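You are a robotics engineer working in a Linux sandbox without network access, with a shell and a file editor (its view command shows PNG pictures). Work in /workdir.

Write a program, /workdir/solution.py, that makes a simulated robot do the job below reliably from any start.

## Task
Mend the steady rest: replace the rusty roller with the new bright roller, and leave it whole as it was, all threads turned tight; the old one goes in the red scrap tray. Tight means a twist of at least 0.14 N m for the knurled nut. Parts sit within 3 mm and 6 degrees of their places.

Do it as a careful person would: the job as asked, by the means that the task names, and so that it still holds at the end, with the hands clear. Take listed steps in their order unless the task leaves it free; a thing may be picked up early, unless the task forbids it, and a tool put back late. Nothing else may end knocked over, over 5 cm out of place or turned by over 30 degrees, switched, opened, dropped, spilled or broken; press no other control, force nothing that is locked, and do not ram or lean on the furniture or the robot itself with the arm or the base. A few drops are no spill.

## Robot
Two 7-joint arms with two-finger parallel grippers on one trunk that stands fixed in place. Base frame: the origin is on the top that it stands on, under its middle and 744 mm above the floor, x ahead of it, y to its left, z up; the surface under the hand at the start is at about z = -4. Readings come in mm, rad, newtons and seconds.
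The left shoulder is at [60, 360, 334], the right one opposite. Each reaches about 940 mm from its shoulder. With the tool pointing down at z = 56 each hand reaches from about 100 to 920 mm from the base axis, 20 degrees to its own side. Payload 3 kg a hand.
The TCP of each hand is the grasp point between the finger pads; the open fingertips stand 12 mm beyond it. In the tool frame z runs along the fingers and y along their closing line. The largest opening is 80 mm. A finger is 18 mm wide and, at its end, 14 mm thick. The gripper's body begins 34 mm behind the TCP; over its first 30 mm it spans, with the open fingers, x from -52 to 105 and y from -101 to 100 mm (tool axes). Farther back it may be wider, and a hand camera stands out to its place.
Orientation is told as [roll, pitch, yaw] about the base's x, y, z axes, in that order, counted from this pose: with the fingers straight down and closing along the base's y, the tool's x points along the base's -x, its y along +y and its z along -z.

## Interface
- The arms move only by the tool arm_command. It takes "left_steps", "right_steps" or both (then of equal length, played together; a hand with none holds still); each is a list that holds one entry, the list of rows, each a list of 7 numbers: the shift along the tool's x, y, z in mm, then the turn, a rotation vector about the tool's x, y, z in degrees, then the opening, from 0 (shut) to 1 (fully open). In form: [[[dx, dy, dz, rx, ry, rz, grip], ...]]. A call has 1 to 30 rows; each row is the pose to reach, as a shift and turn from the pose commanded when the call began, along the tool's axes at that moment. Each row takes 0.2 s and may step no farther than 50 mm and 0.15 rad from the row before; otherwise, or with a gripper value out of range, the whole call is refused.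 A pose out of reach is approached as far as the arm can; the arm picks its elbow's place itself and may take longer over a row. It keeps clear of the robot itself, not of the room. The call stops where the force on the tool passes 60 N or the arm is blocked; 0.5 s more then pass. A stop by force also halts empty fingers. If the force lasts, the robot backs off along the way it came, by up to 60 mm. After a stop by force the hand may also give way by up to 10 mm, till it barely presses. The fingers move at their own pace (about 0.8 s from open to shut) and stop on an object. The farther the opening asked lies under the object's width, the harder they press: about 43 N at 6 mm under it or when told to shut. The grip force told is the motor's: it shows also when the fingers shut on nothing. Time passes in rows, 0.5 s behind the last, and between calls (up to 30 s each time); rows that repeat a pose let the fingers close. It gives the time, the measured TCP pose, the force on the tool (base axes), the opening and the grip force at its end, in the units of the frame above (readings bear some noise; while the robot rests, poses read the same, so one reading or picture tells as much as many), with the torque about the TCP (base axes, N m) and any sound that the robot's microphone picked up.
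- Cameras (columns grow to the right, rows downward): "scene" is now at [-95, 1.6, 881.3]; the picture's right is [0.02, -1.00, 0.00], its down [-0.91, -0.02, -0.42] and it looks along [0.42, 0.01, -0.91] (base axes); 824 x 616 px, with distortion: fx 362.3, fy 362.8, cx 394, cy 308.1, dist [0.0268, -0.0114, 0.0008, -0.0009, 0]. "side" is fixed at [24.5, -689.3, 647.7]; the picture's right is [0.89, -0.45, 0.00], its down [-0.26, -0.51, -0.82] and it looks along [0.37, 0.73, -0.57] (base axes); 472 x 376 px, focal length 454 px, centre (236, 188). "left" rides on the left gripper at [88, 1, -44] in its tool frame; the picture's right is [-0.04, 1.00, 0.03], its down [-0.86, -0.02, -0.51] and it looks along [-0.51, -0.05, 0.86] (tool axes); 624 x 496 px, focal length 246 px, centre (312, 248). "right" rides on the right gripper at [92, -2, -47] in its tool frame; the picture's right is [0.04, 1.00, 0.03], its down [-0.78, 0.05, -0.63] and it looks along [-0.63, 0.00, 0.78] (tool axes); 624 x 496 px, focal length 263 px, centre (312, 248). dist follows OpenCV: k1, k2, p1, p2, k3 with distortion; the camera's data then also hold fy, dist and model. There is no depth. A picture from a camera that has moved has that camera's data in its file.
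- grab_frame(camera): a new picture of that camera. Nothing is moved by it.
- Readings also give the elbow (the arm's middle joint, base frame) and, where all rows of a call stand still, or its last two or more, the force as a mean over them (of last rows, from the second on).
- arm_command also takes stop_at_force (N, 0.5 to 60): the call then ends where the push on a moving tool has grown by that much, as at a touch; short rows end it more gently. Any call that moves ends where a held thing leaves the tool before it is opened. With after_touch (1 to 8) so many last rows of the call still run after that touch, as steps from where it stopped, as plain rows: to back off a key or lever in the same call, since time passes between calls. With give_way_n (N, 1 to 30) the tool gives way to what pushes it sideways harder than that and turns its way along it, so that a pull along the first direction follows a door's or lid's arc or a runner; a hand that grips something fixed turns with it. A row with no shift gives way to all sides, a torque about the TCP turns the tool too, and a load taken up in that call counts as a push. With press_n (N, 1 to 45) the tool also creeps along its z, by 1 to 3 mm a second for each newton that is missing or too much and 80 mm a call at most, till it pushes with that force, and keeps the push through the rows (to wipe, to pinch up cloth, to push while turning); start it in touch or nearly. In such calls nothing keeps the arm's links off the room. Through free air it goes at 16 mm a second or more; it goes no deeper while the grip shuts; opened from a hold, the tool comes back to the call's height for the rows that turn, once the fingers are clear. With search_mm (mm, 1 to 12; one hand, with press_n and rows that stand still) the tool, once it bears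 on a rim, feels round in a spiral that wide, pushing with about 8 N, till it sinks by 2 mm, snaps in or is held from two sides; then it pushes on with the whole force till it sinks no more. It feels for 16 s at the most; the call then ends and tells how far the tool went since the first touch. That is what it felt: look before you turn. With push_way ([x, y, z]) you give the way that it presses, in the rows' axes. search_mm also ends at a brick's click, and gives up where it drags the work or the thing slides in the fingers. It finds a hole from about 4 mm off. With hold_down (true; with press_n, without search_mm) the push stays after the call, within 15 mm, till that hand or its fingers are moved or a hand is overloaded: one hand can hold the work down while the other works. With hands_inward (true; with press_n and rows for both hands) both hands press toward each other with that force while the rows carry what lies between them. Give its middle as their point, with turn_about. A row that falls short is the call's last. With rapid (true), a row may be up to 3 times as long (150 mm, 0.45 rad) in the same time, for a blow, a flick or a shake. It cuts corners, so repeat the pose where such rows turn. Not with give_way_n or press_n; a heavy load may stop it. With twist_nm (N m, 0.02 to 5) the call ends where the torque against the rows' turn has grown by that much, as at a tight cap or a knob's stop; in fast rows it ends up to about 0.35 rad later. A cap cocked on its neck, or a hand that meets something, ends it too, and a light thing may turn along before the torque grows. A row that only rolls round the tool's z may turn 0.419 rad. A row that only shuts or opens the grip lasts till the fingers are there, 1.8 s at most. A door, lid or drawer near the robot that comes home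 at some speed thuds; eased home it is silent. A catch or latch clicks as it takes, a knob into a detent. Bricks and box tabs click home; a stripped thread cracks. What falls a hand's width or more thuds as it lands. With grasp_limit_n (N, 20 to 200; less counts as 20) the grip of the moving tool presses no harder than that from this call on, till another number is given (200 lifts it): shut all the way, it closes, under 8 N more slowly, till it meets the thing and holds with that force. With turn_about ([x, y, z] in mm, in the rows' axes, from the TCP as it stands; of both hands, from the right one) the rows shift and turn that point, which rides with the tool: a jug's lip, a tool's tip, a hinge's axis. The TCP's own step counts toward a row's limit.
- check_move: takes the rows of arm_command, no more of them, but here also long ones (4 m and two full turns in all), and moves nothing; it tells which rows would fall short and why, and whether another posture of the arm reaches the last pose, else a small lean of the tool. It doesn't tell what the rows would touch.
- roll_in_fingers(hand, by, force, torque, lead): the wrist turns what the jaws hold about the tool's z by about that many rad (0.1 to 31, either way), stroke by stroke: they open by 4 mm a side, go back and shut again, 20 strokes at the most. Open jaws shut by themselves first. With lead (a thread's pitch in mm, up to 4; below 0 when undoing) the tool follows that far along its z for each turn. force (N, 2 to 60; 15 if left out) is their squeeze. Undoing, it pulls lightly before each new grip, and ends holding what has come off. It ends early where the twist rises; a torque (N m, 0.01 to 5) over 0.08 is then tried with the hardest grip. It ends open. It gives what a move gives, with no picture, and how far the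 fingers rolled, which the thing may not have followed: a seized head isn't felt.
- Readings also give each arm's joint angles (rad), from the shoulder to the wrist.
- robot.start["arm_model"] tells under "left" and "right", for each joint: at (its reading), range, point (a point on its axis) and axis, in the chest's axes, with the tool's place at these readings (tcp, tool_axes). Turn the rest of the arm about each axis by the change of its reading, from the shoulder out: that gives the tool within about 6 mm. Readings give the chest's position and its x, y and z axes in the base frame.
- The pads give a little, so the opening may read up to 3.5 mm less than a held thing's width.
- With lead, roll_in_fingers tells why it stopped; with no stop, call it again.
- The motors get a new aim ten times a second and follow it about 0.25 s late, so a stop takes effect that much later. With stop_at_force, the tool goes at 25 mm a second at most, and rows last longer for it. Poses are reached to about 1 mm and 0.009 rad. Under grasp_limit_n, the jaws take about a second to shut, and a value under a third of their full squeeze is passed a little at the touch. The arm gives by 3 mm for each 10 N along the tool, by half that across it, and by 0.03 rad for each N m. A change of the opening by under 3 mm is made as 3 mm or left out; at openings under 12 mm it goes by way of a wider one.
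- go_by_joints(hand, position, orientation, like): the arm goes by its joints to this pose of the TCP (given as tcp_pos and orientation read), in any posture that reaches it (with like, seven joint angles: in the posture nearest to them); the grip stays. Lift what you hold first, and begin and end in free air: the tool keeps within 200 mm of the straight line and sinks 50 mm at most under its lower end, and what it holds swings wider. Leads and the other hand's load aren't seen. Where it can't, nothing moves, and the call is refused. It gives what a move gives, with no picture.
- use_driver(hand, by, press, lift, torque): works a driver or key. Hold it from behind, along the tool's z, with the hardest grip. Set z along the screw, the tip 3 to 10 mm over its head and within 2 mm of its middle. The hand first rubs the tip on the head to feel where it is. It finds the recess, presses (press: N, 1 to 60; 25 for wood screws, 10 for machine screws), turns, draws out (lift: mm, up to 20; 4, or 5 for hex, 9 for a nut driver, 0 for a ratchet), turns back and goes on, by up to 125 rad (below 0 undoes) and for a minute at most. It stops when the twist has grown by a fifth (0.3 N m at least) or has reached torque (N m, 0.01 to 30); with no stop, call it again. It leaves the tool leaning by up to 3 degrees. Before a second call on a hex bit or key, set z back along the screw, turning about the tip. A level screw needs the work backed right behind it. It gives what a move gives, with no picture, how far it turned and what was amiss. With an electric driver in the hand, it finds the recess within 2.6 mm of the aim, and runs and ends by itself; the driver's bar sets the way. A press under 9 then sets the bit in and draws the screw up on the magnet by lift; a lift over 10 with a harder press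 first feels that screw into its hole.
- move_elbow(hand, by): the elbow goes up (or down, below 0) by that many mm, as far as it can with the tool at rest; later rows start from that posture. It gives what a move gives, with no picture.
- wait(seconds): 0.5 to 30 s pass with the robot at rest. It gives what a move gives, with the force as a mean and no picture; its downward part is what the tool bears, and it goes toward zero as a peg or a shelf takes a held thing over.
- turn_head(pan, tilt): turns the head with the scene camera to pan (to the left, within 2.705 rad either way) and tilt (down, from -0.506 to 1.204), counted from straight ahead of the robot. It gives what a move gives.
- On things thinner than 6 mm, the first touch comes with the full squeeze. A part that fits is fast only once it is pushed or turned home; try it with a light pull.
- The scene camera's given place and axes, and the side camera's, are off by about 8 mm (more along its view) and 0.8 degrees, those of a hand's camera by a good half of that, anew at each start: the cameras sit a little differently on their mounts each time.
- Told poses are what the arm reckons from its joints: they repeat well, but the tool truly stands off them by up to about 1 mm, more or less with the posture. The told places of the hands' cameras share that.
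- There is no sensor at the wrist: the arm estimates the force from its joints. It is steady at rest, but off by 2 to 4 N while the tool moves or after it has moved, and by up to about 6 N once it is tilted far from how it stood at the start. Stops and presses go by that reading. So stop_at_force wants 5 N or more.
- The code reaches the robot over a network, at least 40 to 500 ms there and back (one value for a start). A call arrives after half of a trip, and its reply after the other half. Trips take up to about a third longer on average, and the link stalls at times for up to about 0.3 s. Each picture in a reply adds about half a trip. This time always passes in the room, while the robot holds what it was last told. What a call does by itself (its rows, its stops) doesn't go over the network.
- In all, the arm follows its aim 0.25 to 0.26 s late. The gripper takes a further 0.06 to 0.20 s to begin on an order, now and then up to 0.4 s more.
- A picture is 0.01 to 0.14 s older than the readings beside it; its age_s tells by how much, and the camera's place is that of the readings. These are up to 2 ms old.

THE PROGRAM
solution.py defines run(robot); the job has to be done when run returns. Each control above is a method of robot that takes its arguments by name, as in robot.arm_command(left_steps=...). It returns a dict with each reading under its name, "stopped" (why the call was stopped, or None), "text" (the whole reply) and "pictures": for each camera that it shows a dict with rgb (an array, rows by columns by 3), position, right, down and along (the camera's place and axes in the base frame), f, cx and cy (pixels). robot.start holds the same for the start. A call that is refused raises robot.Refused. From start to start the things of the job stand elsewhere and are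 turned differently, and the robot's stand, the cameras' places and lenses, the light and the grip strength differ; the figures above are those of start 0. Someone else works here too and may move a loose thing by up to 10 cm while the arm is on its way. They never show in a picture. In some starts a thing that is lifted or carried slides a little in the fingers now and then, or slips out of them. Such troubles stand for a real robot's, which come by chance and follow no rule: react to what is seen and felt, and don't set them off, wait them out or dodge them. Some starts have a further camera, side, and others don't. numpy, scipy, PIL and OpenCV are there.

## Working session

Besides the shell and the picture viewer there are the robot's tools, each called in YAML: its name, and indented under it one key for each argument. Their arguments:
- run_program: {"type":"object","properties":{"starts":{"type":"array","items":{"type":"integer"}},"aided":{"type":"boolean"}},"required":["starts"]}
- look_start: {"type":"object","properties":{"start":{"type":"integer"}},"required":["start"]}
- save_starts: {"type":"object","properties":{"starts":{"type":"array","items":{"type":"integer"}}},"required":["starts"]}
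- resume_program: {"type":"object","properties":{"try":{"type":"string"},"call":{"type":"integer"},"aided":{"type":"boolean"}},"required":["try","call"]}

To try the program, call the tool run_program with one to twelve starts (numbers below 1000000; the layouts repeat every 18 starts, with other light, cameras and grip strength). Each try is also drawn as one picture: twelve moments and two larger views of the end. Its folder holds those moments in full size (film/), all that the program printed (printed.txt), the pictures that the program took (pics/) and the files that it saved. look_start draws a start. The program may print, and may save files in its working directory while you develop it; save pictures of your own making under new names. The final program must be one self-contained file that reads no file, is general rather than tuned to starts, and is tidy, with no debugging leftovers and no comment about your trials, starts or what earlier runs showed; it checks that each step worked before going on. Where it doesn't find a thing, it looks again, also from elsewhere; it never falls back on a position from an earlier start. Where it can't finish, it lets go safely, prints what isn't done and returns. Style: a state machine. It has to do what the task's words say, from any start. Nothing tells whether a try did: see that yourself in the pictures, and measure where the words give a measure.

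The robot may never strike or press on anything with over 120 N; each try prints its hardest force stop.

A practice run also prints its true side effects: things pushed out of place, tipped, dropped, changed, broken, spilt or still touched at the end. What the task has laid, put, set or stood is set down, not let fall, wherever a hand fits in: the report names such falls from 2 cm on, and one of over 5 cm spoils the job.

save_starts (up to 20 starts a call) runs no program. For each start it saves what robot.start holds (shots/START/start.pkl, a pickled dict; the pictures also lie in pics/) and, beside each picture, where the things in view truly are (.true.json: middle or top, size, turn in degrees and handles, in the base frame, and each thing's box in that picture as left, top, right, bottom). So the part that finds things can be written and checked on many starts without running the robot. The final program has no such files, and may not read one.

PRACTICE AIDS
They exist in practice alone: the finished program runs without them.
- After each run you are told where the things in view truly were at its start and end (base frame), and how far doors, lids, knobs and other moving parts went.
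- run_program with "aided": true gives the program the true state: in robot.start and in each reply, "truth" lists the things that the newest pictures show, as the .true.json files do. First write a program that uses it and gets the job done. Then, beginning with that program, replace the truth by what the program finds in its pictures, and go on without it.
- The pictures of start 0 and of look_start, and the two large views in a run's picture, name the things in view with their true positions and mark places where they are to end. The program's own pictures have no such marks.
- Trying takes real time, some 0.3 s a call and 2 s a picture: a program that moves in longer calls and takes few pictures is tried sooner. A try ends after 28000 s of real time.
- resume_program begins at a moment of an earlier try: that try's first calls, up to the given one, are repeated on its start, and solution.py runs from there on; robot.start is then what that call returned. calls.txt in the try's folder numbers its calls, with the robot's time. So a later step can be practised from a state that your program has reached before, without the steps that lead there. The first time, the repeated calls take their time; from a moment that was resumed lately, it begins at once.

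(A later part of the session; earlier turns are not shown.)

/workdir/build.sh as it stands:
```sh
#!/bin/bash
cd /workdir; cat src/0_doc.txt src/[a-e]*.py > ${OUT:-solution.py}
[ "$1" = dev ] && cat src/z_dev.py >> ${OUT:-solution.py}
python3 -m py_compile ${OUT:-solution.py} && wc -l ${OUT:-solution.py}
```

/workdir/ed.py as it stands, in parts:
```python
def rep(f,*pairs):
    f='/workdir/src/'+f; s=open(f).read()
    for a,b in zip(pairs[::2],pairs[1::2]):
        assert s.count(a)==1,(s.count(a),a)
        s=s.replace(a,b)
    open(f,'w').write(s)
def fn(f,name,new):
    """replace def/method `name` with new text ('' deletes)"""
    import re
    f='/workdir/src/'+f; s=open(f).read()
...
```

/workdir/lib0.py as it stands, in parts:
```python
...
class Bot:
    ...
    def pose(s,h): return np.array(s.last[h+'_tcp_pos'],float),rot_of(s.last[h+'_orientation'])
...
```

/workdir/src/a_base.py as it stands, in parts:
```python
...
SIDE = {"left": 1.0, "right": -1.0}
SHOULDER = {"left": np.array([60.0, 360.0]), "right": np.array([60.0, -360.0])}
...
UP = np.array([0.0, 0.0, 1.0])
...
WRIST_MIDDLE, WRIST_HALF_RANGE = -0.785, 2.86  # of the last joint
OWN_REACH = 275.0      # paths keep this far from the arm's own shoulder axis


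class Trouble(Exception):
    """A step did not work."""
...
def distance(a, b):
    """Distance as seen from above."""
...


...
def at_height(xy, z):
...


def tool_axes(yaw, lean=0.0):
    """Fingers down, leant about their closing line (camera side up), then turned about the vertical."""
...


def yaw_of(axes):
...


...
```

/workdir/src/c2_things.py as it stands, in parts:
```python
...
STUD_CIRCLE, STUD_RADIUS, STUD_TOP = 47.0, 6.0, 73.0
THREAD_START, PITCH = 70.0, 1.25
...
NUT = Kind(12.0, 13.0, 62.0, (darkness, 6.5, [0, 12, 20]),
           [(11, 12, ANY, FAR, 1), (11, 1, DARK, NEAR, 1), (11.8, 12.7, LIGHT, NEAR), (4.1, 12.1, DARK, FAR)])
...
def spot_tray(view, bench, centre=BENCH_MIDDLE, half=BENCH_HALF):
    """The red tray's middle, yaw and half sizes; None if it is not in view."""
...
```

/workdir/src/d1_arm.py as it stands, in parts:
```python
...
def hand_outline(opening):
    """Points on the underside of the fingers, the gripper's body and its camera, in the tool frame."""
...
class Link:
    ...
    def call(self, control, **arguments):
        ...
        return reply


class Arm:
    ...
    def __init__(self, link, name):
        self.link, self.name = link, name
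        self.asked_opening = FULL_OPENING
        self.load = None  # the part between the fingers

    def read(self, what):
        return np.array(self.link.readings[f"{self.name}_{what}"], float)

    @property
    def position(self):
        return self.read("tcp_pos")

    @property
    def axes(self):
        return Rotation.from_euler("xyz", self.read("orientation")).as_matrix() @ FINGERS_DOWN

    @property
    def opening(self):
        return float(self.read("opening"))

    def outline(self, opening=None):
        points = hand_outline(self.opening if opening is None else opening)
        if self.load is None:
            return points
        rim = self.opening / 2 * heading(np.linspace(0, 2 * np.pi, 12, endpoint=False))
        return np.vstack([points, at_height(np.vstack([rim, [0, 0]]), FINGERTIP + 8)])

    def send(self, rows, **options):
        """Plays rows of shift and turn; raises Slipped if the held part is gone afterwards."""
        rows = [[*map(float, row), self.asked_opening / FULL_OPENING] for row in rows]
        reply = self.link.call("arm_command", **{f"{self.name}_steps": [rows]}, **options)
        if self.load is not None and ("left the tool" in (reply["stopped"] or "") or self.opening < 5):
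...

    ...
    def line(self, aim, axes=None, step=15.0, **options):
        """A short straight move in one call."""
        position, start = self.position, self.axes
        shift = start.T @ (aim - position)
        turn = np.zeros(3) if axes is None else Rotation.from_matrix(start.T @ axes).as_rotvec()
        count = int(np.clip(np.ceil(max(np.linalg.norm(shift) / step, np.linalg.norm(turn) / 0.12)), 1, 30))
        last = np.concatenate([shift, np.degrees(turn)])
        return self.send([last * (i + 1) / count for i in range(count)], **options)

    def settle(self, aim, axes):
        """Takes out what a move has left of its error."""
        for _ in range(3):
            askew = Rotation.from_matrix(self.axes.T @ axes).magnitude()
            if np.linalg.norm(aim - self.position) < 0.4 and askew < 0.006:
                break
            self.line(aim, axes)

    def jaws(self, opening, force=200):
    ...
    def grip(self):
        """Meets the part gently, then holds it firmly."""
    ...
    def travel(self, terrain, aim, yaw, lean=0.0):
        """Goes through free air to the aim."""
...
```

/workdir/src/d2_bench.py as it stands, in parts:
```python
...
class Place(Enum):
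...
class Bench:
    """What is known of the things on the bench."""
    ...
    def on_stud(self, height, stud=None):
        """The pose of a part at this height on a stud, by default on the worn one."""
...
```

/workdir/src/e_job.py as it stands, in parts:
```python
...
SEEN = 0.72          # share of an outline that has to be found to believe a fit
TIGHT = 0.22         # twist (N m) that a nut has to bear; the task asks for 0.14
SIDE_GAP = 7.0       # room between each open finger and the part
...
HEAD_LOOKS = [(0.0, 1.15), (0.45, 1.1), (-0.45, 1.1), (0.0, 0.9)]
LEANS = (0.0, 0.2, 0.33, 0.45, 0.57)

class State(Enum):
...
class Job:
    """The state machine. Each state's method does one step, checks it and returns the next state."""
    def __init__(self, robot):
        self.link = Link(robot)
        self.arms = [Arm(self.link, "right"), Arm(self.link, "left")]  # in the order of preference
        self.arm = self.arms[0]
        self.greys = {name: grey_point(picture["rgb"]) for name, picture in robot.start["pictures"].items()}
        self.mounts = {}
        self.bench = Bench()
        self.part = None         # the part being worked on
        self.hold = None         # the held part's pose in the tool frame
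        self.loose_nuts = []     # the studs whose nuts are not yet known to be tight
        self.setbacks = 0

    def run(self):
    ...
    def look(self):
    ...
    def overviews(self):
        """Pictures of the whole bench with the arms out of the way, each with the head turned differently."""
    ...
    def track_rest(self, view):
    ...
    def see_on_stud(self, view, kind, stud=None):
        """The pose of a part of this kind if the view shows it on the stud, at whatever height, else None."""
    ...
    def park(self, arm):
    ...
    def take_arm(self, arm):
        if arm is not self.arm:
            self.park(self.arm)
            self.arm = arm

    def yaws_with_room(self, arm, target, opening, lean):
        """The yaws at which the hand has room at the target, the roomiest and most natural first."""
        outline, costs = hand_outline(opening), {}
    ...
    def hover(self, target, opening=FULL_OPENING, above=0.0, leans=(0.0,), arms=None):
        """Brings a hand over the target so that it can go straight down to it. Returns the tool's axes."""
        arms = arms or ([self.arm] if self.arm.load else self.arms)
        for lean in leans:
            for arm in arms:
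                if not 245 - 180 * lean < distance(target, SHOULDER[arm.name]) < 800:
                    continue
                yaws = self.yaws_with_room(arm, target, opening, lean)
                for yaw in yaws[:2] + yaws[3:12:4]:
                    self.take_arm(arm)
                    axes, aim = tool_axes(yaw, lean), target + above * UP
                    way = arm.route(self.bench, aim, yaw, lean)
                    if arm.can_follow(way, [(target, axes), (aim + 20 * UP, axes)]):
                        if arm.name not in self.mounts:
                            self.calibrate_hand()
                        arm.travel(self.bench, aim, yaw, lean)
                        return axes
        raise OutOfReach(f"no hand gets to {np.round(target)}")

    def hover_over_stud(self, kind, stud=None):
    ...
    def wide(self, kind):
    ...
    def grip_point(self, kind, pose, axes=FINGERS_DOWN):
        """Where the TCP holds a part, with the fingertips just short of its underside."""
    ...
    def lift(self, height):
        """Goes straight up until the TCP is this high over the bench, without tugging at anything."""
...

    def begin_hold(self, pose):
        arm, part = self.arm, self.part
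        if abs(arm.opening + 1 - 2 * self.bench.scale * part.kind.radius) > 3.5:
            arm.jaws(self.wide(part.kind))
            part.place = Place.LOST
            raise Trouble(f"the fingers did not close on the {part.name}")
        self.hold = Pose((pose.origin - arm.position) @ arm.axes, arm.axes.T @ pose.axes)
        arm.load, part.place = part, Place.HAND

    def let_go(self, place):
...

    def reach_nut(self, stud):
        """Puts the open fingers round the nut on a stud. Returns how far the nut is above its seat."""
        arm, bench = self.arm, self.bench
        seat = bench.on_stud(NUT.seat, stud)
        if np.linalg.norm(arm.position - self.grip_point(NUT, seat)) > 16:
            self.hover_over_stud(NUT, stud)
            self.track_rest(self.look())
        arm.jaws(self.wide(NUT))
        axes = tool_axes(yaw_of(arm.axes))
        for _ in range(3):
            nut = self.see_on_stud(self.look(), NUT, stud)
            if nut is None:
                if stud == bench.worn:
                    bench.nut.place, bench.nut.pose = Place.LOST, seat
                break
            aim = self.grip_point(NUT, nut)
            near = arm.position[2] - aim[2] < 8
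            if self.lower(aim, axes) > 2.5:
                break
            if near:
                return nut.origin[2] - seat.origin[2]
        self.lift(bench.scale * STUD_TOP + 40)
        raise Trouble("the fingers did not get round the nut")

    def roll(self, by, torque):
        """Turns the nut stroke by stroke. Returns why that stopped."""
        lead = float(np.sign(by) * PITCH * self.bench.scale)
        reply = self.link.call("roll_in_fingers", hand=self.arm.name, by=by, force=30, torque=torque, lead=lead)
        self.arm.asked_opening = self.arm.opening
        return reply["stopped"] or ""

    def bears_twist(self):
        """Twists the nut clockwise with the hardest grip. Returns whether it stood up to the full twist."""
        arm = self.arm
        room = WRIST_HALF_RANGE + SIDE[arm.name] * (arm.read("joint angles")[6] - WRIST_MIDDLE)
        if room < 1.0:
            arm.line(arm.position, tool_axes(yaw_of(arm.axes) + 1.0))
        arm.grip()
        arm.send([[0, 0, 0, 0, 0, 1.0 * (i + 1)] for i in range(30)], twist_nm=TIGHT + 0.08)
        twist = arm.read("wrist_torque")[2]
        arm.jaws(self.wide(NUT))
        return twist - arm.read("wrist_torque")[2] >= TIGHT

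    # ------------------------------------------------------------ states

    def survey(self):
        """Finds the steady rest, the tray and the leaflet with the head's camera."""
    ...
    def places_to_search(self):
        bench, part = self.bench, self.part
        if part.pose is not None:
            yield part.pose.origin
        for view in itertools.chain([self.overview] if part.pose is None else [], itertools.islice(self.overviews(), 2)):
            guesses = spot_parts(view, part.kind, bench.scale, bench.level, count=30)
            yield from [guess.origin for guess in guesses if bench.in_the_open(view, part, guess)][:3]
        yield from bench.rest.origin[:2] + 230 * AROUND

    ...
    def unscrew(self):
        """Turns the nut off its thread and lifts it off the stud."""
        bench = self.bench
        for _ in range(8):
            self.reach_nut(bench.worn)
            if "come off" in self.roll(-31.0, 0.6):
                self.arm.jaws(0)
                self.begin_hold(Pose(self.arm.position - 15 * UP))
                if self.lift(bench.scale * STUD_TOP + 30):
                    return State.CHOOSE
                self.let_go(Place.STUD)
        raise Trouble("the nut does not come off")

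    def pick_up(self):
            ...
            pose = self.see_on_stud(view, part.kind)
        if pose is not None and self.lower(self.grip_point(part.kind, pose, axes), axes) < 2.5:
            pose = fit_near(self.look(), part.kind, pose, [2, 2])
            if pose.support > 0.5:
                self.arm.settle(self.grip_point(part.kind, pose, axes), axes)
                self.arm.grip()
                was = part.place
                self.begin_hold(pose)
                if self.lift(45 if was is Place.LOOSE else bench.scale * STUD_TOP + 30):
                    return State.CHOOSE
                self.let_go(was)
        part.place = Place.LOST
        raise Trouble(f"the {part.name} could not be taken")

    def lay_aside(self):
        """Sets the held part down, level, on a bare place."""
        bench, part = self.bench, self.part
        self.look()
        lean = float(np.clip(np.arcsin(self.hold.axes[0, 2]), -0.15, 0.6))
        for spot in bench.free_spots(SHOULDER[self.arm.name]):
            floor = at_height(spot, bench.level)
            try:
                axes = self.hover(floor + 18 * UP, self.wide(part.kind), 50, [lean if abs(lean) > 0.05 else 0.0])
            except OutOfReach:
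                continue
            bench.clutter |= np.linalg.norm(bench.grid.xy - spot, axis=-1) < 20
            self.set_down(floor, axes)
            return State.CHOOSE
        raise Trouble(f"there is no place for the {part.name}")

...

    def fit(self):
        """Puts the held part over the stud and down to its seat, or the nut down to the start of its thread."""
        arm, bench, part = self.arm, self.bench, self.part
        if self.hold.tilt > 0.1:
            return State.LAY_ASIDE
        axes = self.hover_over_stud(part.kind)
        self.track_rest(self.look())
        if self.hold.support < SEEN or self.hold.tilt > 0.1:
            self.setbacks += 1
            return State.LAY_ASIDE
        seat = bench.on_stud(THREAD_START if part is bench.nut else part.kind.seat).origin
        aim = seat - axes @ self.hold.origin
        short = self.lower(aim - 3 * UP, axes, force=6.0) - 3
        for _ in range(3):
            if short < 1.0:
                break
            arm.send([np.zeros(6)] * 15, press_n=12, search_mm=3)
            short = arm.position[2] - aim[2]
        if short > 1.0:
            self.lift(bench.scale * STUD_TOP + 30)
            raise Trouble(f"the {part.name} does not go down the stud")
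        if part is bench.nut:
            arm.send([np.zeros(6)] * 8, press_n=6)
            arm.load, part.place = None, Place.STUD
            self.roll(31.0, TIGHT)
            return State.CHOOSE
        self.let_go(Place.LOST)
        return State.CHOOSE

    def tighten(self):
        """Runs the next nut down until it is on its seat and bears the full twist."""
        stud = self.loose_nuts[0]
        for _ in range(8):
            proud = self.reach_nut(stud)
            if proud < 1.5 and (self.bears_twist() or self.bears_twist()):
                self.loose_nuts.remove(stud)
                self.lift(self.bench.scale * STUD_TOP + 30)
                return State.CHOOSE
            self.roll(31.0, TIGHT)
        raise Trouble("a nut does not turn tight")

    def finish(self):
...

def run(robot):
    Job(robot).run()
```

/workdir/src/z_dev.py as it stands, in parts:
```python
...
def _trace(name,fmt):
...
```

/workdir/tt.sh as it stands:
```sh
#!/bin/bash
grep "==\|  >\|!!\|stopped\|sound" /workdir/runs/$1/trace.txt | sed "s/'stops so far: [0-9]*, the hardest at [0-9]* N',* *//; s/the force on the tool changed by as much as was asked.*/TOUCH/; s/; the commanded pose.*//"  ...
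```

```bash
cd /workdir && cat > p2.py <<'E'
from ed import rep,fn
rep('a_base.py','''OWN_REACH = 275.0      # paths keep this far from the arm's own shoulder axis
''','''OWN_REACH = 275.0      # paths keep this far from the arm's own shoulder axis
FAR_REACH = 740.0      # the wrist keeps this near to it
HAND_LENGTH = 207.0    # from the wrist to the TCP
''')
rep('d1_arm.py',
'''        """A short straight move in one call."""
''','''        """A short straight move in one call. Turns too small for the wrist to make are left out."""
''',
'''        count = int(np.clip(np.ceil(max(''','''        turn *= np.linalg.norm(turn) > 0.014
        count = int(np.clip(np.ceil(max(''',
'''    def outline(self, opening=None):
        points = hand_outline(self.opening if opening is None else opening)
''','''    @property
    def twist(self):
        return float(self.read("wrist_torque")[2])

    @property
    def room_clockwise(self):
        return WRIST_HALF_RANGE + SIDE[self.name] * (self.read("joint angles")[6] - WRIST_MIDDLE)

    def may_reach(self, target, lean):
        """A quick test that rules out places too near to the shoulder or too far from it."""
        away = distance(target, SHOULDER[self.name])
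        return 245 - 180 * lean < away < FAR_REACH - HAND_LENGTH * np.sin(max(lean, 0))

    def outline(self):
        points = hand_outline(self.opening)
''')
fn('d1_arm.py','settle','''
    def settle(self, aim, axes=None):
        """Takes out what a move has left of its error."""
        for attempt in range(3):
            if np.linalg.norm(aim - self.position) > 0.4 or (attempt == 0 and axes is not None):
                self.line(aim, axes)
''')
s=open('/workdir/src/d1_arm.py').read().rstrip('\n')+'''

    def unwind(self, terrain):
        """Brings an upper arm that has wound itself round back to its easy posture, high above the bench."""
        if abs(self.read("joint angles")[2]) < 1.5:
            return
        side = SIDE[self.name]
        home = [380.0, 300.0 * side, 340.0]
        with suppress(Trouble):
            self.travel(terrain, np.array(home), 0.0)
        if self.position[2] > 280:
            with suppress(self.link.robot.Refused):
                self.link.call("go_by_joints", hand=self.name, position=home, orientation=[0, 0, 0],
                               like=[-0.2 * side, -0.6, 0, 2.5, 0, 1.2, 0])


'''
open('/workdir/src/d1_arm.py','w').write(s)

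J='e_job.py'
rep(J,'LEANS = (0.0, 0.2, 0.33, 0.45, 0.57)','LEANS = (0.0, 0.2, 0.33, -0.3, 0.45, 0.57, 0.66)',
'TIGHT = 0.22         # twist (N m) that a nut has to bear; the task asks for 0.14','TIGHT = 0.2          # twist (N m) that a nut has to bear; the task asks for 0.14',
'''        self.bench = Bench()
''','''        self.bench = Bench()
        self.overview = None     # the head's first good picture
''',
'''        self.setbacks = 0
''','''        self.setbacks = 0
''',
'''                if not 245 - 180 * lean < distance(target, SHOULDER[arm.name]) < 800:
                    continue
                yaws = self.yaws_with_room(arm, target, opening, lean)
''','''                yaws = self.yaws_with_room(arm, target, opening, lean) if arm.may_reach(target, lean) else []
''',
'''            self.park(self.arm)
            self.arm = arm
''','''            self.park(self.arm)
            self.arm = arm
        if not arm.load:
            arm.unwind(self.bench)
''',
'-0.15, 0.6))','min(LEANS) - 0.05, max(LEANS)))',
'''        if part.pose is not None:
            yield part.pose.origin
        for view in itertools.chain([self.overview] if part.pose is None else [], itertools.islice(self.overviews(), 2)):
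''','''        views = itertools.islice(self.overviews(), 2)
        if part.pose is None:
            views = itertools.chain([self.overview], views)
        else:
            yield part.pose.origin
        for view in views:
            tray = spot_tray(view, bench.level)
            if part is bench.old and tray is not None:
                bench.tray = tray
                yield tray[0]
''')
fn(J,'lower','''
    def lower(self, aim, axes, force=8.0, clear=10.0):
        """Lines up over the aim and goes straight down until there or until a touch. Returns how far short it is.

        No touch is expected until the TCP is less than clear above the aim.
        """
        arm = self.arm
        if arm.position[2] - aim[2] > clear + 4:
            if distance(arm.position, aim) > 1.5:
                arm.line(at_height(aim, arm.position[2]), axes)
            if arm.line(aim + clear * UP, axes, step=4.0, stop_at_force=force)["stopped"]:
                return arm.position[2] - aim[2]
        arm.settle(at_height(aim, arm.position[2]), axes)
        arm.line(aim, step=1.5, stop_at_force=force)
        return arm.position[2] - aim[2]
''')
fn('d1_arm.py','settle','''
    def settle(self, aim, axes):
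        """Takes out what a move has left of its error."""
        for _ in range(3):
            askew = Rotation.from_matrix(self.axes.T @ axes).magnitude()
            if np.linalg.norm(aim - self.position) > 0.4 or askew > LEAST_TURN:
                self.line(aim, axes)
''')
rep('d1_arm.py','> 0.014','> LEAST_TURN',' Turns too small for the wrist to make are left out.','')
rep('a_base.py','OWN_REACH = ','LEAST_TURN = 0.014     # the wrist does not follow smaller turns\nOWN_REACH = ')
fn(J,'reach_nut','''
    def reach_nut(self, stud):
        """Puts the open fingers round the nut on a stud. Returns how far the nut is above its seat."""
        arm, bench = self.arm, self.bench
        around = np.linalg.norm(arm.position - self.grip_point(NUT, bench.on_stud(NUT.seat, stud))) < 16
        if not around:
            self.hover_over_stud(NUT, stud)
        arm.jaws(self.wide(NUT))
        view = self.look()
        self.track_rest(view)
        nut, seat = self.see_on_stud(view, NUT, stud), bench.on_stud(NUT.seat, stud)
        if nut is not None or around:
            lowest = self.grip_point(NUT, seat)
            proud = arm.position[2] - lowest[2] if nut is None else nut.origin[2] - seat.origin[2]
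            if self.lower(lowest + max(proud, 1.0) * UP, tool_axes(yaw_of(arm.axes))) < 2.5:
                return proud
        elif stud == bench.worn:
            bench.nut.place, bench.nut.pose = Place.LOST, seat
        self.lift_off_stud()
        raise Trouble("the fingers did not get round the nut")

    def make_wrist_room(self):
        """Turns the hand back if its wrist is near the clockwise stop."""
        arm = self.arm
        if arm.room_clockwise < 0.9:
            place, axes = arm.position, tool_axes(yaw_of(arm.axes) + 0.9)
            arm.line(place, axes)
            arm.settle(place, axes)

    def starts_thread(self):
        """Turns the held nut clockwise under a light push. Returns whether it then stands a light pull."""
        arm = self.arm
        turn = np.degrees(np.clip(arm.room_clockwise - 0.2, 0.0, 1.5))
        arm.send([[0, 0, 0, 0, 0, turn * share] for share in np.linspace(0, 1, 15)], press_n=6)
        place = arm.position
        if not arm.line(place + 7 * UP, step=0.5, stop_at_force=9.0)["stopped"]:
            return False
        arm.line(place + 0.5 * UP)
        return True
''')
fn(J,'bears_twist','''
    def bears_twist(self):
        """Twists the nut clockwise bit by bit, never back. Returns whether it stood up to the full twist."""
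        arm = self.arm
        self.make_wrist_room()
        arm.grip()
        slack = arm.twist
        for _ in range(12):
            if arm.twist - slack > TIGHT + 0.15 or not self.fingers_fit(NUT):
                break
            arm.send([[0, 0, 0, 0, 0, 1.5]] * 3)
        loaded = arm.twist
        arm.jaws(self.wide(NUT))
        return loaded - arm.twist >= TIGHT
''')
rep(J,'''    def begin_hold(self, pose):
''','''    def lift_off_stud(self):
        return self.lift(self.bench.scale * STUD_TOP + 30)

    def fingers_fit(self, kind):
        return -4.5 < self.arm.opening - 2 * self.bench.scale * kind.radius < 1.8

    def begin_hold(self, pose):
''',
'if abs(arm.opening + 1 - 2 * self.bench.scale * part.kind.radius) > 3.5:','if not self.fingers_fit(part.kind):',
'''                if self.lift(bench.scale * STUD_TOP + 30):
''','''                if self.lift_off_stud():
''',
'if self.lift(45 if was is Place.LOOSE else bench.scale * STUD_TOP + 30):','if self.lift(45) if was is Place.LOOSE else self.lift_off_stud():')
fn(J,'fit','''
    def fit(self):
        """Puts the held part over the stud and down to its seat, or starts the nut on its thread."""
        arm, bench, part = self.arm, self.bench, self.part
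        if self.hold.tilt > 0.1:
            return State.LAY_ASIDE
        axes = self.hover_over_stud(part.kind)
        self.track_rest(self.look())
        if self.hold.support < SEEN or self.hold.tilt > 0.1:
            self.setbacks += 1
            return State.LAY_ASIDE
        depth = THREAD_START if part is bench.nut else part.kind.seat
        aim = bench.on_stud(depth).origin - axes @ self.hold.origin
        short = self.lower(aim - 5 * UP, axes, 6.0, clear=bench.scale * (STUD_TOP - depth) + 9) - 5
        for _ in range(2):
            if short > 2.0:
                arm.send([np.zeros(6)] * 15, press_n=12, search_mm=3)
                short = arm.position[2] - aim[2]
        if part is bench.nut and self.starts_thread():
            arm.load, part.place = None, Place.STUD
            self.roll(31.0, TIGHT)
        elif (part is bench.nut or short > 2.0) and self.lift_off_stud():
            raise Trouble(f"the {part.name} does not go onto the stud")
        else:
            self.let_go(Place.LOST)
        return State.CHOOSE
''')
fn(J,'tighten','''
    def tighten(self):
        """Runs the next nut down until it is on its seat and bears the full twist."""
        stud = self.loose_nuts[0]
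        for _ in range(4):
            if self.reach_nut(stud) < 2.5 and (self.bears_twist() or self.bears_twist()):
                self.loose_nuts.remove(stud)
                self.lift_off_stud()
                return State.CHOOSE
            self.roll(31.0, TIGHT)
        raise Trouble("a nut does not turn tight")
''')
rep('z_dev.py','''def run(robot):''','''_trace('starts_thread',lambda j,r:r)
_after=Job.after_setback; _T=[]
def _abort(self,t):
    _T.append(str(t)[:30])
    if _T.count(_T[-1])>=(7 if isinstance(t,Slipped) else 3): raise RuntimeError('DEV ABORT')
    return _after(self,t)
Job.after_setback=_abort
def run(robot):''')
E
python3 p2.py && ./build.sh dev
```

```text
1483 solution.py
```

run_program:
  starts: [15,3,8,6,9,1]

```text
start 15: the program ran to its end; ended at 766 s after 288 calls; force stops 0; side effects: none; picture: runs/017_start15/film.png
truly, at the start (base frame, mm): bright roller middle [271.0, 54.0, 33.0], turned -85.0 degrees; thrust collar middle [271.0, 54.0, 46.0], turned -85.0 degrees; bright roller middle [53.0, 208.0, -1.0], turned -84.0 degrees; thrust collar middle [343.0, 20.0, 46.0], turned -85.0 degrees; bright roller middle [336.0, 100.0, 33.0], turned -85.0 degrees; thrust collar middle [336.0, 100.0, 46.0], turned -85.0 degrees; knurled nut middle [271.0, 54.0, 58.0], turned -85.0 degrees; knurled nut middle [343.0, 20.0, 60.0], turned 54.0 degrees; knurled nut middle [336.0, 100.0, 58.0], turned -85.0 degrees; rusty roller middle [343.0, 20.0, 33.0], turned -85.0 degrees; red scrap tray top [301.0, -198.0, -6.0], turned -80.0 degrees; leaflet middle [583.0, 184.0, 132.0], turned -85.0 degrees; oilstone middle [639.0, -343.0, 1.0], turned -35.0 degrees; steady rest middle [314.0, 58.0, 26.0], turned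 -85.0 degrees; marker pen middle [634.0, 558.0, -1.0], turned -71.0 degrees; red scrap tray middle [301.0, -198.0, 4.0], turned -80.0 degrees
truly, at the end (base frame, mm): bright roller middle [270.0, 54.0, 33.0], turned -86.0 degrees; thrust collar middle [270.0, 54.0, 46.0], turned -86.0 degrees; bright roller middle [342.0, 20.0, 33.0], turned -62.0 degrees; thrust collar middle [342.0, 20.0, 46.0], turned -101.0 degrees; bright roller middle [336.0, 99.0, 33.0], turned -86.0 degrees; thrust collar middle [336.0, 99.0, 46.0], turned -86.0 degrees; knurled nut middle [270.0, 54.0, 58.0], turned -86.0 degrees; knurled nut middle [342.0, 20.0, 58.0], turned 70.0 degrees; knurled nut middle [336.0, 99.0, 58.0], turned -86.0 degrees; rusty roller middle [301.0, -199.0, 3.0], turned -106.0 degrees; red scrap tray top [301.0, -198.0, -6.0], turned -80.0 degrees
The steady rest is mended.

start 3: the program ran to its end; ended at 865 s after 279 calls; force stops 0; side effects: none; picture: runs/017_start3/film.png
truly, at the start (base frame, mm): bright roller middle [231.0, 40.0, 39.0], turned -86.0 degrees; thrust collar middle [231.0, 40.0, 54.0], turned -86.0 degrees; bright roller middle [204.0, 204.0, 5.0], turned 119.0 degrees; thrust collar middle [306.0, 3.0, 54.0], turned -86.0 degrees; bright roller middle [301.0, 86.0, 39.0], turned -86.0 degrees; thrust collar middle [301.0, 86.0, 54.0], turned -86.0 degrees; knurled nut middle [231.0, 40.0, 66.0], turned -86.0 degrees; knurled nut middle [306.0, 3.0, 67.0], turned 36.0 degrees; knurled nut middle [301.0, 86.0, 66.0], turned -86.0 degrees; rusty roller middle [306.0, 3.0, 39.0], turned -86.0 degrees; red scrap tray top [240.0, -250.0, 0.0], turned -99.0 degrees; leaflet middle [548.0, 17.0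, 132.0], turned -89.0 degrees; steady rest middle [276.0, 43.0, 33.0], turned -86.0 degrees; red scrap tray middle [240.0, -250.0, 11.0], turned -99.0 degrees
truly, at the end (base frame, mm): bright roller middle [231.0, 40.0, 39.0], turned -87.0 degrees; thrust collar middle [231.0, 40.0, 54.0], turned -87.0 degrees; bright roller middle [306.0, 3.0, 39.0], turned 99.0 degrees; thrust collar middle [305.0, 3.0, 54.0], turned -87.0 degrees; bright roller middle [301.0, 86.0, 39.0], turned -87.0 degrees; thrust collar middle [301.0, 86.0, 54.0], turned -87.0 degrees; knurled nut middle [231.0, 40.0, 66.0], turned -87.0 degrees; knurled nut middle [306.0, 3.0, 66.0], turned 60.0 degrees; knurled nut middle [301.0, 86.0, 66.0], turned -87.0 degrees; rusty roller middle [276.0, -230.0, 9.0], turned -156.0 degrees; red scrap tray top [240.0, -250.0, 0.0], turned -99.0 degrees; marker pen middle [594.0, 564.0, 4.0], turned -87.0 degrees
The steady rest is mended.

start 8: the program ran to its end; ended at 977 s after 315 calls; force stops 0; side effects: none; picture: runs/017_start8/film.png
truly, at the start (base frame, mm): bright roller middle [298.0, -60.0, 41.0], turned -82.0 degrees; thrust collar middle [298.0, -60.0, 55.0], turned -82.0 degrees; bright roller middle [242.0, 254.0, 9.0], turned -112.0 degrees; thrust collar middle [371.0, -89.0, 55.0], turned -82.0 degrees; bright roller middle [359.0, -11.0, 41.0], turned -82.0 degrees; thrust collar middle [359.0, -11.0, 55.0], turned -82.0 degrees; knurled nut middle [298.0, -60.0, 66.0], turned -82.0 degrees; knurled nut middle [371.0, -89.0, 66.0], turned -82.0 degrees; knurled nut middle [359.0, -11.0, 66.0], turned -82.0 degrees; rusty roller middle [371.0, -89.0, 41.0], turned -82.0 degrees; red scrap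 tray top [275.0, -334.0, 4.0], turned -97.0 degrees; leaflet middle [596.0, -71.0, 130.0], turned -90.0 degrees; red scrap tray middle [275.0, -334.0, 16.0], turned -97.0 degrees; oilstone middle [661.0, -539.0, 10.0], turned -118.0 degrees; steady rest middle [340.0, -54.0, 35.0], turned -82.0 degrees; marker pen middle [640.0, 379.0, 9.0], turned -13.0 degrees
truly, at the end (base frame, mm): bright roller middle [306.0, -44.0, 41.0], turned -102.0 degrees; thrust collar middle [306.0, -44.0, 55.0], turned -102.0 degrees; bright roller middle [363.0, -96.0, 41.0], turned -176.0 degrees; thrust collar middle [363.0, -96.0, 55.0], turned -102.0 degrees; bright roller middle [380.0, -20.0, 41.0], turned -102.0 degrees; thrust collar middle [380.0, -20.0, 55.0], turned -102.0 degrees; knurled nut middle [306.0, -44.0, 66.0], turned -102.0 degrees; knurled nut middle [363.0, -96.0, 66.0], turned 53.0 degrees; knurled nut middle [380.0, -20.0, 66.0], turned -102.0 degrees; rusty roller middle [297.0, -330.0, 13.0], turned -132.0 degrees; red scrap tray top [275.0, -334.0, 4.0], turned -97.0 degrees; red scrap tray middle [275.0, -334.0, 16.0], turned -97.0 degrees
PICK_UP: the right hand did not get to [243. 254.  78.]
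FIT: the new roller has slipped out of the fingers
TIGHTEN: the steady rest was not where it had been
The steady rest is mended.

start 6: the program ran to its end; ended at 1006 s after 381 calls; force stops 0; side effects: none; picture: runs/017_start6/film.png
truly, at the start (base frame, mm): bright roller middle [236.0, 95.0, 39.0], turned -90.0 degrees; thrust collar middle [236.0, 95.0, 54.0], turned -90.0 degrees; bright roller middle [239.0, 341.0, 4.0], turned -62.0 degrees; thrust collar middle [309.0, 53.0, 54.0], turned -90.0 degrees; bright roller middle [309.0, 136.0, 39.0], turned -90.0 degrees; thrust collar middle [309.0, 136.0, 54.0], turned -90.0 degrees; knurled nut middle [236.0, 95.0, 66.0], turned -90.0 degrees; knurled nut middle [309.0, 53.0, 66.0], turned -90.0 degrees; knurled nut middle [309.0, 136.0, 66.0], turned -90.0 degrees; rusty roller middle [309.0, 53.0, 39.0], turned -90.0 degrees; red scrap tray top [254.0, -186.0, 0.0], turned -90.0 degrees; leaflet middle [561.0, 15.0, 122.0], turned -87.0 degrees; marker pen middle [608.0, 556.0, 4.0], turned -46.0 degrees; steady rest middle [282.0, 95.0, 33.0], turned -90.0 degrees; red scrap tray middle [254.0, -186.0, 11.0], turned -90.0 degrees
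truly, at the end (base frame, mm): bright roller middle [237.0, 94.0, 39.0], turned -90.0 degrees; thrust collar middle [237.0, 94.0, 54.0], turned -90.0 degrees; bright roller middle [310.0, 52.0, 39.0], turned -117.0 degrees; thrust collar middle [310.0, 53.0, 54.0], turned -55.0 degrees; bright roller middle [309.0, 136.0, 39.0], turned -90.0 degrees; thrust collar middle [309.0, 136.0, 54.0], turned -90.0 degrees; knurled nut middle [237.0, 94.0, 66.0], turned -90.0 degrees; knurled nut middle [310.0, 53.0, 66.0], turned 135.0 degrees; knurled nut middle [309.0, 136.0, 66.0], turned -90.0 degrees; rusty roller middle [254.0, -182.0, 9.0], turned -80.0 degrees; red scrap tray top [254.0, -186.0, 0.0], turned -90.0 degrees
TIGHTEN: the steady rest was not where it had been
The steady rest is mended.

start 9: the program ran to its end; ended at 784 s after 307 calls; force stops 0; side effects: none; picture: runs/017_start9/film.png
truly, at the start (base frame, mm): bright roller middle [281.0, 35.0, 42.0], turned -92.0 degrees; thrust collar middle [281.0, 35.0, 57.0], turned -92.0 degrees; bright roller middle [325.0, 327.0, 6.0], turned 56.0 degrees; thrust collar middle [353.0, -9.0, 57.0], turned -92.0 degrees; bright roller middle [356.0, 76.0, 42.0], turned -92.0 degrees; thrust collar middle [356.0, 76.0, 57.0], turned -92.0 degrees; knurled nut middle [281.0, 35.0, 69.0], turned -92.0 degrees; knurled nut middle [353.0, -9.0, 69.0], turned -92.0 degrees; knurled nut middle [356.0, 76.0, 69.0], turned -92.0 degrees; rusty roller middle [353.0, -9.0, 42.0], turned -92.0 degrees; red scrap tray top [266.0, -247.0, 1.0], turned -80.0 degrees; leaflet middle [577.0, -5.0, 125.0], turned -94.0 degrees; steady rest middle [327.0, 34.0, 35.0], turned -92.0 degrees
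truly, at the end (base frame, mm): bright roller middle [281.0, 35.0, 42.0], turned -92.0 degrees; thrust collar middle [281.0, 35.0, 57.0], turned -92.0 degrees; bright roller middle [353.0, -9.0, 42.0], turned 38.0 degrees; thrust collar middle [353.0, -9.0, 57.0], turned -76.0 degrees; bright roller middle [356.0, 76.0, 42.0], turned -92.0 degrees; thrust collar middle [356.0, 76.0, 57.0], turned -92.0 degrees; knurled nut middle [281.0, 35.0, 69.0], turned -92.0 degrees; knurled nut middle [353.0, -9.0, 69.0], turned -79.0 degrees; knurled nut middle [356.0, 76.0, 69.0], turned -92.0 degrees; rusty roller middle [265.0, -248.0, 11.0], turned -82.0 degrees; red scrap tray top [266.0, -247.0, 1.0], turned -80.0 degrees; steady rest middle [327.0, 34.0, 35.0], turned -92.0 degrees; leaflet middle [577.0, -5.0, 125.0], turned -94.0 degrees; red scrap tray middle [266.0, -247.0, 13.0], turned -80.0 degrees
PICK_UP: the nut could not be taken
TIGHTEN: the fingers did not get round the nut
TIGHTEN: the fingers did not get round the nut
TIGHTEN: the fingers did not get round the nut
ne 1404, in tighten
    if self.reach_nut(stud) < 2.5 and (self.bears_twist() or self.bears_twist()):
       ~~~~~~~~~~~~~~^^^^^^
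  File "solution.py", line 1459, in g
    try: r=f(self,*a,**k)
           ~^^^^^^^^^^^^^
  File "solution.py", line 1147, in reach_nut
    raise Trouble("the fingers did not get round the nut")
<run_path>.Trouble: the fingers did not get round the nut

During handling of the above exception, another exception occurred:

Traceback (most recent call last):
  File "solution.py", line 1481, in run
    try: job.run()
         ~~~~~~~^^
  File "solution.py", line 908, in run
    state = self.after_setback(trouble)
  File "solution.py", line 1476, in _abort
    if _T.count(_T[-1])>=(7 if isinstance(t,Slipped) else 3): raise RuntimeError('DEV ABORT')
                                                              ^^^^^^^^^^^^^^^^^^^^^^^^^^^^^^^
RuntimeError: DEV ABORT

start 1: the program ran to its end; ended at 637 s after 251 calls; force stops 0; side effects: none; picture: runs/017_start1/film.png
truly, at the start (base frame, mm): bright roller middle [311.0, 64.0, 38.0], turned -101.0 degrees; thrust collar middle [311.0, 64.0, 51.0], turned -101.0 degrees; bright roller middle [323.0, 262.0, 6.0], turned 26.0 degrees; thrust collar middle [369.0, 13.0, 51.0], turned -101.0 degrees; bright roller middle [385.0, 89.0, 38.0], turned -101.0 degrees; thrust collar middle [385.0, 89.0, 51.0], turned -101.0 degrees; knurled nut middle [311.0, 64.0, 63.0], turned -101.0 degrees; knurled nut middle [369.0, 13.0, 63.0], turned 71.0 degrees; knurled nut middle [385.0, 89.0, 63.0], turned -101.0 degrees; rusty roller middle [369.0, 13.0, 38.0], turned -101.0 degrees; red scrap tray top [315.0, -237.0, 1.0], turned -101.0 degrees; leaflet middle [648.0, 104.0, 141.0], turned -95.0 degrees; steady rest middle [352.0, 56.0, 32.0], turned -101.0 degrees; red scrap tray middle [315.0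, -237.0, 11.0], turned -101.0 degrees; marker pen middle [719.0, 531.0, 6.0], turned -78.0 degrees; oilstone middle [678.0, -497.0, 9.0], turned -50.0 degrees
truly, at the end (base frame, mm): bright roller middle [310.0, 60.0, 38.0], turned -102.0 degrees; thrust collar middle [310.0, 60.0, 51.0], turned -102.0 degrees; bright roller middle [367.0, 8.0, 38.0], turned 25.0 degrees; thrust collar middle [367.0, 8.0, 51.0], turned -104.0 degrees; bright roller middle [383.0, 84.0, 38.0], turned -102.0 degrees; thrust collar middle [383.0, 84.0, 51.0], turned -102.0 degrees; knurled nut middle [310.0, 60.0, 63.0], turned -102.0 degrees; knurled nut middle [367.0, 8.0, 63.0], turned 90.0 degrees; knurled nut middle [383.0, 84.0, 63.0], turned -102.0 degrees; rusty roller middle [315.0, -238.0, 9.0], turned -141.0 degrees; red scrap tray top [315.0, -237.0, 1.0], turned -101.0 degrees
PICK_UP: the nut has slipped out of the fingers
The steady rest is mended.
```

```bash
cd /workdir; ./tt.sh 017_start8 190 | sed -n '/== FIT nut/,$p'; echo; ./tt.sh 017_start9 190 | sed -n '/== PICK_UP nut/,$p'
```

```text
== FIT nut real 761
   > see_hold [-0.6, 0.7, 14.2] sup0.91 tilt3.4
   > track_rest [341.5, -57.2, 0.1] sup0.87 tilt0.0 yaw6.6 stud[368.2, -93.2, 0.1]
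  #222 line r t631 [368.3, -94.0, 82.3] [-0.005, 0.002, 0.714] F [-1.2, -2.1, 0.7] Tz -0.05 op 21.8 {'stop_at_force': 6.0} ["stopped in row 6 (right hand): TOUCH
   > lower 6.3
  #224 line r t638 [368.3, -93.9, 82.1] [-0.004, -0.002, -0.782] F [-1.3, -0.7, -0.6] Tz -0.04 op 21.8 {'stop_at_force': 9.0} ["stopped in row 10 (right hand): TOUCH
   > starts_thread True
== TIGHTEN nut real 898
   > track_rest [341.3, -57.9, 0.1] sup0.80 tilt0.0 yaw6.7 stud[368.0, -93.8, 0.1]
   > see_on_stud [368.2, -93.8, 64.8] sup0.80 tilt0.0
   > lower -0.1
   > reach_nut 5.54
   > track_rest [340.0, -59.5, 0.1] sup0.84 tilt0.0 yaw6.2 stud[366.5, -95.7, 0.1]
   > see_on_stud [366.5, -95.8, 62.1] sup0.62 tilt0.0
   > lower 0.3
   > reach_nut 2.83
  #240 tighten r t841 [366.7, -96.1, 72.2] [0.0, 0.007, 0.822] F [0.5, 0.4, 1.4] Tz -0.07 op 35.2 {'by': 31.0, 'force': 30, 'torque': 0.2, 'lead': 1.19} ['fingers rolled: 10.821', 'strokes: 
   > track_rest [339.3, -59.3, 0.1] sup0.78 tilt0.0 yaw5.3 stud[365.3, -95.8, 0.1]
   > see_on_stud [365.7, -96.1, 59.7] sup0.67 tilt0.0
   > lower -0.2
   > reach_nut 0.50
   > bears_twist True
== TIGHTEN nut real 1186
!!  Trouble the steady rest was not where it had been
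== TIGHTEN nut real 1204
   > track_rest [350.0, -53.2, 0.1] sup0.93 tilt0.0 yaw-9.8 stud[365.5, -95.2, 0.1]
   > see_on_stud [378.7, -18.9, 59.9] sup0.58 tilt0.0
   > lower 0.1
   > reach_nut 0.65
   > bears_twist True
== TIGHTEN nut real 1226
   > track_rest [350.0, -52.7, 0.1] sup0.90 tilt0.0 yaw-9.9 stud[365.4, -94.8, 0.1]
   > see_on_stud [305.7, -45.1, 59.5] sup0.59 tilt0.0
   > lower -0.3
   > reach_nut 0.31
   > bears_twist True
== FINISH nut real 1284

== PICK_UP nut real 624
   > see_loose [384.3, -164.6, -3.5] sup0.89 tilt0.0
   > lower 1.0
!!  Trouble the nut could not be taken
== SEARCH nut real 631
   > see_loose [372.4, -233.8, -3.5] sup0.78 tilt0.0
== PICK_UP nut real 634
   > see_loose [371.9, -233.6, -3.5] sup0.84 tilt0.0
   > lower 0.8
== FIT nut real 647
   > see_hold [-0.2, 0.1, 13.9] sup0.89 tilt2.2
   > track_rest [330.1, 34.8, -3.5] sup0.76 tilt0.0 yaw-0.8 stud[354.0, -8.2, -3.5]
  #217 line r t541 [353.9, -8.6, 82.6] [0.0, 0.004, 0.876] F [0.5, -0.2, 1.1] Tz 0.0 op 23.9 {'stop_at_force': 6.0} ["stopped in row 8 (right hand): TOUCH
   > lower 4.0
  #219 line r t547 [353.8, -9.6, 82.4] [0.0, 0.0, -0.554] F [-0.7, -1.3, -0.6] Tz 0.06 op 23.9 {'stop_at_force': 9.0} ["stopped in row 10 (right hand): TOUCH
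   > starts_thread True
== TIGHTEN nut real 799
   > track_rest [329.7, 34.3, -3.5] sup0.80 tilt0.0 yaw-1.3 stud[353.3, -8.8, -3.5]
   > see_on_stud [353.0, -8.9, 65.1] sup0.71 tilt0.0
   > lower -0.0
   > reach_nut 3.75
   > track_rest [329.8, 34.2, -3.5] sup0.84 tilt0.0 yaw-1.3 stud[353.4, -9.0, -3.5]
   > see_on_stud [353.3, -9.1, 61.9] sup0.64 tilt0.0
   > lower -0.7
   > reach_nut 0.47
   > bears_twist False
   > bears_twist False
  #269 tighten r t742 [352.9, -9.0, 74.6] [0.0, 0.0, -0.996] F [-0.4, 0.0, -2.9] Tz -0.13 op 38.4 {'by': 31.0, 'force': 30, 'torque': 0.2, 'lead': 1.31} ['fingers rolled: 0.384', 'strokes: 2
   > track_rest [329.7, 34.3, -3.5] sup0.71 tilt0.0 yaw-1.5 stud[353.2, -9.0, -3.5]
   > see_on_stud [353.2, -9.1, 61.4] sup0.64 tilt0.0
   > lower -0.2
   > reach_nut -0.01
   > bears_twist True
== TIGHTEN nut real 1075
   > track_rest [330.0, 33.9, -3.5] sup0.82 tilt0.0 yaw-1.4 stud[353.6, -9.3, -3.5]
   > see_on_stud [355.5, 75.9, 61.4] sup0.56 tilt0.0
   > lower 0.1
   > reach_nut -0.01
   > bears_twist True
== TIGHTEN nut real 1095
   > track_rest [330.2, 34.8, -3.5] sup0.76 tilt0.0 yaw-2.5 stud[353.0, -8.8, -3.5]
   > see_on_stud None
!!  Trouble the fingers did not get round the nut
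== TIGHTEN nut real 1098
   > track_rest [330.4, 34.8, -3.5] sup0.75 tilt0.0 yaw-2.6 stud[353.0, -8.8, -3.5]
   > see_on_stud None
!!  Trouble the fingers did not get round the nut
== TIGHTEN nut real 1100
   > track_rest [330.1, 34.4, -3.5] sup0.73 tilt0.0 yaw-2.3 stud[353.0, -9.1, -3.5]
   > see_on_stud None
!!  Trouble the fingers did not get round the nut
```

```bash
cd /workdir && sed -n '/#240 /,/!!/p' runs/017_start8/trace.txt | cut -c1-170 | head -40; echo; grep -n -B22 "!!" runs/017_start6/trace.txt | cut -c1-150 | head -40; cat runs/017_start8/calls.txt | sed -n 250,258p | cut -c1-200
```

```text
  #240 tighten r t841 [366.7, -96.1, 72.2] [0.0, 0.007, 0.822] F [0.5, 0.4, 1.4] Tz -0.07 op 35.2 {'by': 31.0, 'force': 30, 'torque': 0.2, 'lead': 1.19} ['fingers rolled:
  #241 jaws r t842 [366.7, -96.1, 72.2] [0.0, 0.007, 0.822] F [0.5, 0.4, 1.5] Tz -0.09 op 35.2 {'grasp_limit_n': 200} 
  #242 pic 35 right
   > track_rest [339.3, -59.3, 0.1] sup0.78 tilt0.0 yaw5.3 stud[365.3, -95.8, 0.1]
   > see_on_stud [365.7, -96.1, 59.7] sup0.67 tilt0.0
  #243 line r t844 [365.4, -96.2, 72.4] [0.0, 0.007, 0.822] F [0.8, 0.3, 2.0] Tz 0.03 op 35.2 {} 
  #244 line r t846 [364.7, -95.5, 72.2] [0.0, 0.007, 0.822] F [0.9, 0.8, 1.7] Tz 0.26 op 35.2 {} 
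  #245 line r t847 [364.9, -95.8, 72.2] [0.0, 0.007, 0.822] F [0.9, 0.8, 1.6] Tz 0.17 op 35.2 {} 
  #246 line r t848 [365.3, -95.8, 73.8] [0.0, 0.007, 0.822] F [0.7, 0.1, 1.4] Tz 0.16 op 35.2 {'stop_at_force': 8.0} 
   > lower -0.2
   > reach_nut 0.50
  #247 jaws r t850 [365.7, -96.3, 73.6] [0.002, 0.007, 0.822] F [0.5, 0.0, 1.5] Tz 0.09 op 22.4 {'grasp_limit_n': 20} 
  #248 jaws r t852 [365.7, -96.3, 73.6] [0.001, 0.007, 0.82] F [0.5, 0.1, 1.5] Tz 0.08 op 21.8 {'grasp_limit_n': 200} 
  #249 bears_twist r t854 [365.7, -96.3, 73.6] [0.002, 0.007, 0.81] F [0.6, -0.6, 1.9] Tz 0.33 op 21.8 {} 
  #250 bears_twist r t856 [365.4, -96.2, 73.6] [0.002, 0.007, 0.785] F [-0.8, 0.3, 2.3] Tz 0.38 op 21.8 {} 
  #251 bears_twist r t857 [365.3, -96.2, 73.6] [0.002, 0.005, 0.759] F [-0.4, 0.0, 2.2] Tz 0.39 op 21.8 {} 
  #252 bears_twist r t859 [365.0, -96.1, 73.6] [0.002, 0.005, 0.735] F [-1.0, 0.1, 2.5] Tz 0.35 op 21.8 {} 
  #253 bears_twist r t860 [366.0, -96.3, 73.4] [0.002, 0.005, 0.705] F [-0.6, -0.3, 2.7] Tz 0.23 op 21.8 {} 
  #254 bears_twist r t862 [365.8, -96.2, 73.4] [0.002, 0.005, 0.681] F [-0.5, 0.5, 2.6] Tz 0.37 op 21.8 {} 
  #255 bears_twist r t863 [365.6, -96.2, 73.4] [0.002, 0.005, 0.656] F [-1.1, 0.0, 1.9] Tz 0.35 op 21.8 {} 
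  #256 bears_twist r t865 [365.5, -96.1, 73.4] [0.002, 0.005, 0.629] F [-1.5, 0.7, 2.2] Tz 0.29 op 21.8 {} 
  #257 bears_twist r t866 [365.2, -95.9, 73.4] [0.002, 0.005, 0.604] F [-1.7, 0.6, 2.2] Tz 0.32 op 21.8 {} 
  #258 bears_twist r t868 [366.1, -95.9, 73.4] [0.004, 0.007, 0.574] F [0.5, -0.5, 1.4] Tz 0.31 op 21.8 {} 
  #259 bears_twist r t869 [365.7, -95.8, 73.4] [0.005, 0.007, 0.548] F [-1.5, 1.2, 1.1] Tz 0.3 op 21.8 {} 
  #260 bears_twist r t871 [365.3, -95.4, 73.5] [0.002, 0.005, 0.52] F [-1.1, -0.6, 0.9] Tz 0.34 op 21.8 {} 
  #261 jaws r t872 [365.6, -95.5, 73.7] [-0.004, 0.01, 0.51] F [-0.5, 0.1, 0.8] Tz -0.01 op 37.0 {'grasp_limit_n': 200} 
   > bears_twist True
  #262 line r t875 [365.3, -96.1, 99.8] [-0.005, 0.008, 0.511] F [-1.0, -0.3, -0.1] Tz -0.05 op 37.0 {'stop_at_force': 14.0} 
== TIGHTEN nut real 1186
  #264 travel r t878 [358.4, -18.6, 107.7] [0.0, 0.0, 0.848] F [-2.0, 0.1, -0.6] Tz 0.07 op 37.0 {} 
  #265 jaws r t879 [358.5, -18.7, 107.8] [0.0, -0.002, 0.848] F [-2.0, 0.0, -0.6] Tz 0.08 op 37.0 {'grasp_limit_n': 200} 
  #266 pic 36 right
  #267 travel r t887 [322.6, -448.9, 260.2] [0.003, 0.002, 0.061] F [-1.3, -1.1, 1.4] Tz -0.02 op 37.0 {} 
  #268 travel r t890 [299.8, -640.1, 330.2] [0.003, -0.002, -0.297] F [-0.3, -0.6, -0.1] Tz -0.12 op 37.0 {} 
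  #270 pic 37 scene
  #272 travel r t900 [337.3, -206.7, 188.1] [-0.003, 0.222, 0.52] F [-0.5, -1.8, -0.1] Tz -0.02 op 37.0 {} 
  #273 travel r t903 [347.0, -57.3, 140.2] [0.002, 0.304, 0.817] F [-0.8, -0.3, 1.1] Tz 0.14 op 37.0 {} 
  #274 pic 38 right
!!  Trouble the steady rest was not where it had been

306-   > track_rest [285.6, 94.3, -4.7] sup0.77 tilt0.0 yaw0.3 stud[309.8, 52.8, -4.7]
307-   > see_on_stud [310.1, 52.6, 64.8] sup0.76 tilt0.0
308-  #256 line r t708 [309.8, 52.7, 78.2] [0.007, -0.007, -1.351] F [1.0, -0.7, 0.2] Tz 0.37 op 36.8 {'stop_at_force': 8.0} 
309-   > lower -0.4
310-   > reach_nut 6.16
311-  #257 tighten r t772 [310.0, 52.6, 74.4] [-0.009, -0.009, -1.353] F [0.0, -0.1, -0.1] Tz 0.17 op 37.8 {'by': 31.0, 'force': 30, 'torque': 0.2, 'l
312-  #258 jaws r t773 [310.0, 52.6, 74.4] [-0.009, -0.009, -1.353] F [0.0, -0.1, -0.1] Tz 0.17 op 37.8 {'grasp_limit_n': 200} 
313-  #259 pic 39 right
314-   > track_rest [285.8, 94.0, -4.7] sup0.69 tilt0.0 yaw0.3 stud[310.1, 52.5, -4.7]
315-   > see_on_stud [310.1, 52.3, 61.5] sup0.72 tilt0.0
316-  #260 line r t774 [309.7, 52.5, 75.4] [-0.009, -0.009, -1.351] F [0.0, -0.2, -0.5] Tz 0.18 op 37.8 {'stop_at_force': 8.0} 
317-   > lower 0.1
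318-   > reach_nut 2.85
319-  #261 tighten r t832 [309.7, 52.7, 72.6] [-0.005, 0.023, 1.421] F [0.9, 0.3, 0.9] Tz 0.2 op 37.8 {'by': 31.0, 'force': 30, 'torque': 0.2, 'lead':
320-  #262 jaws r t833 [309.7, 52.7, 72.6] [-0.005, 0.023, 1.421] F [0.9, 0.3, 0.9] Tz 0.19 op 37.8 {'grasp_limit_n': 200} 
321-  #263 pic 40 right
322-  #264 travel r t840 [332.5, -335.0, 218.0] [0.0, 0.014, 0.429] F [0.5, 0.3, 0.1] Tz 0.14 op 37.8 {} 
323-  #265 travel r t846 [300.0, -640.2, 329.5] [0.002, -0.003, -0.295] F [0.7, -0.5, 0.3] Tz 0.15 op 37.8 {} 
324-  #267 pic 41 scene
325-  #269 travel r t854 [330.5, -301.3, 242.3] [0.0, 0.138, 0.351] F [0.7, -0.2, 0.9] Tz 0.12 op 37.8 {} 
326-  #270 travel r t860 [286.1, 95.9, 134.5] [-0.003, 0.3, 1.105] F [0.1, 0.2, 0.1] Tz 0.26 op 37.8 {} 
327-  #271 pic 42 right
328:!!  Trouble the steady rest was not where it had been
250 855.5 s arm_command
251 857.0 s arm_command
252 858.6 s arm_command
253 860.1 s arm_command
254 861.7 s arm_command
255 863.2 s arm_command
256 864.8 s arm_command
257 866.3 s arm_command
258 867.8 s arm_command
```

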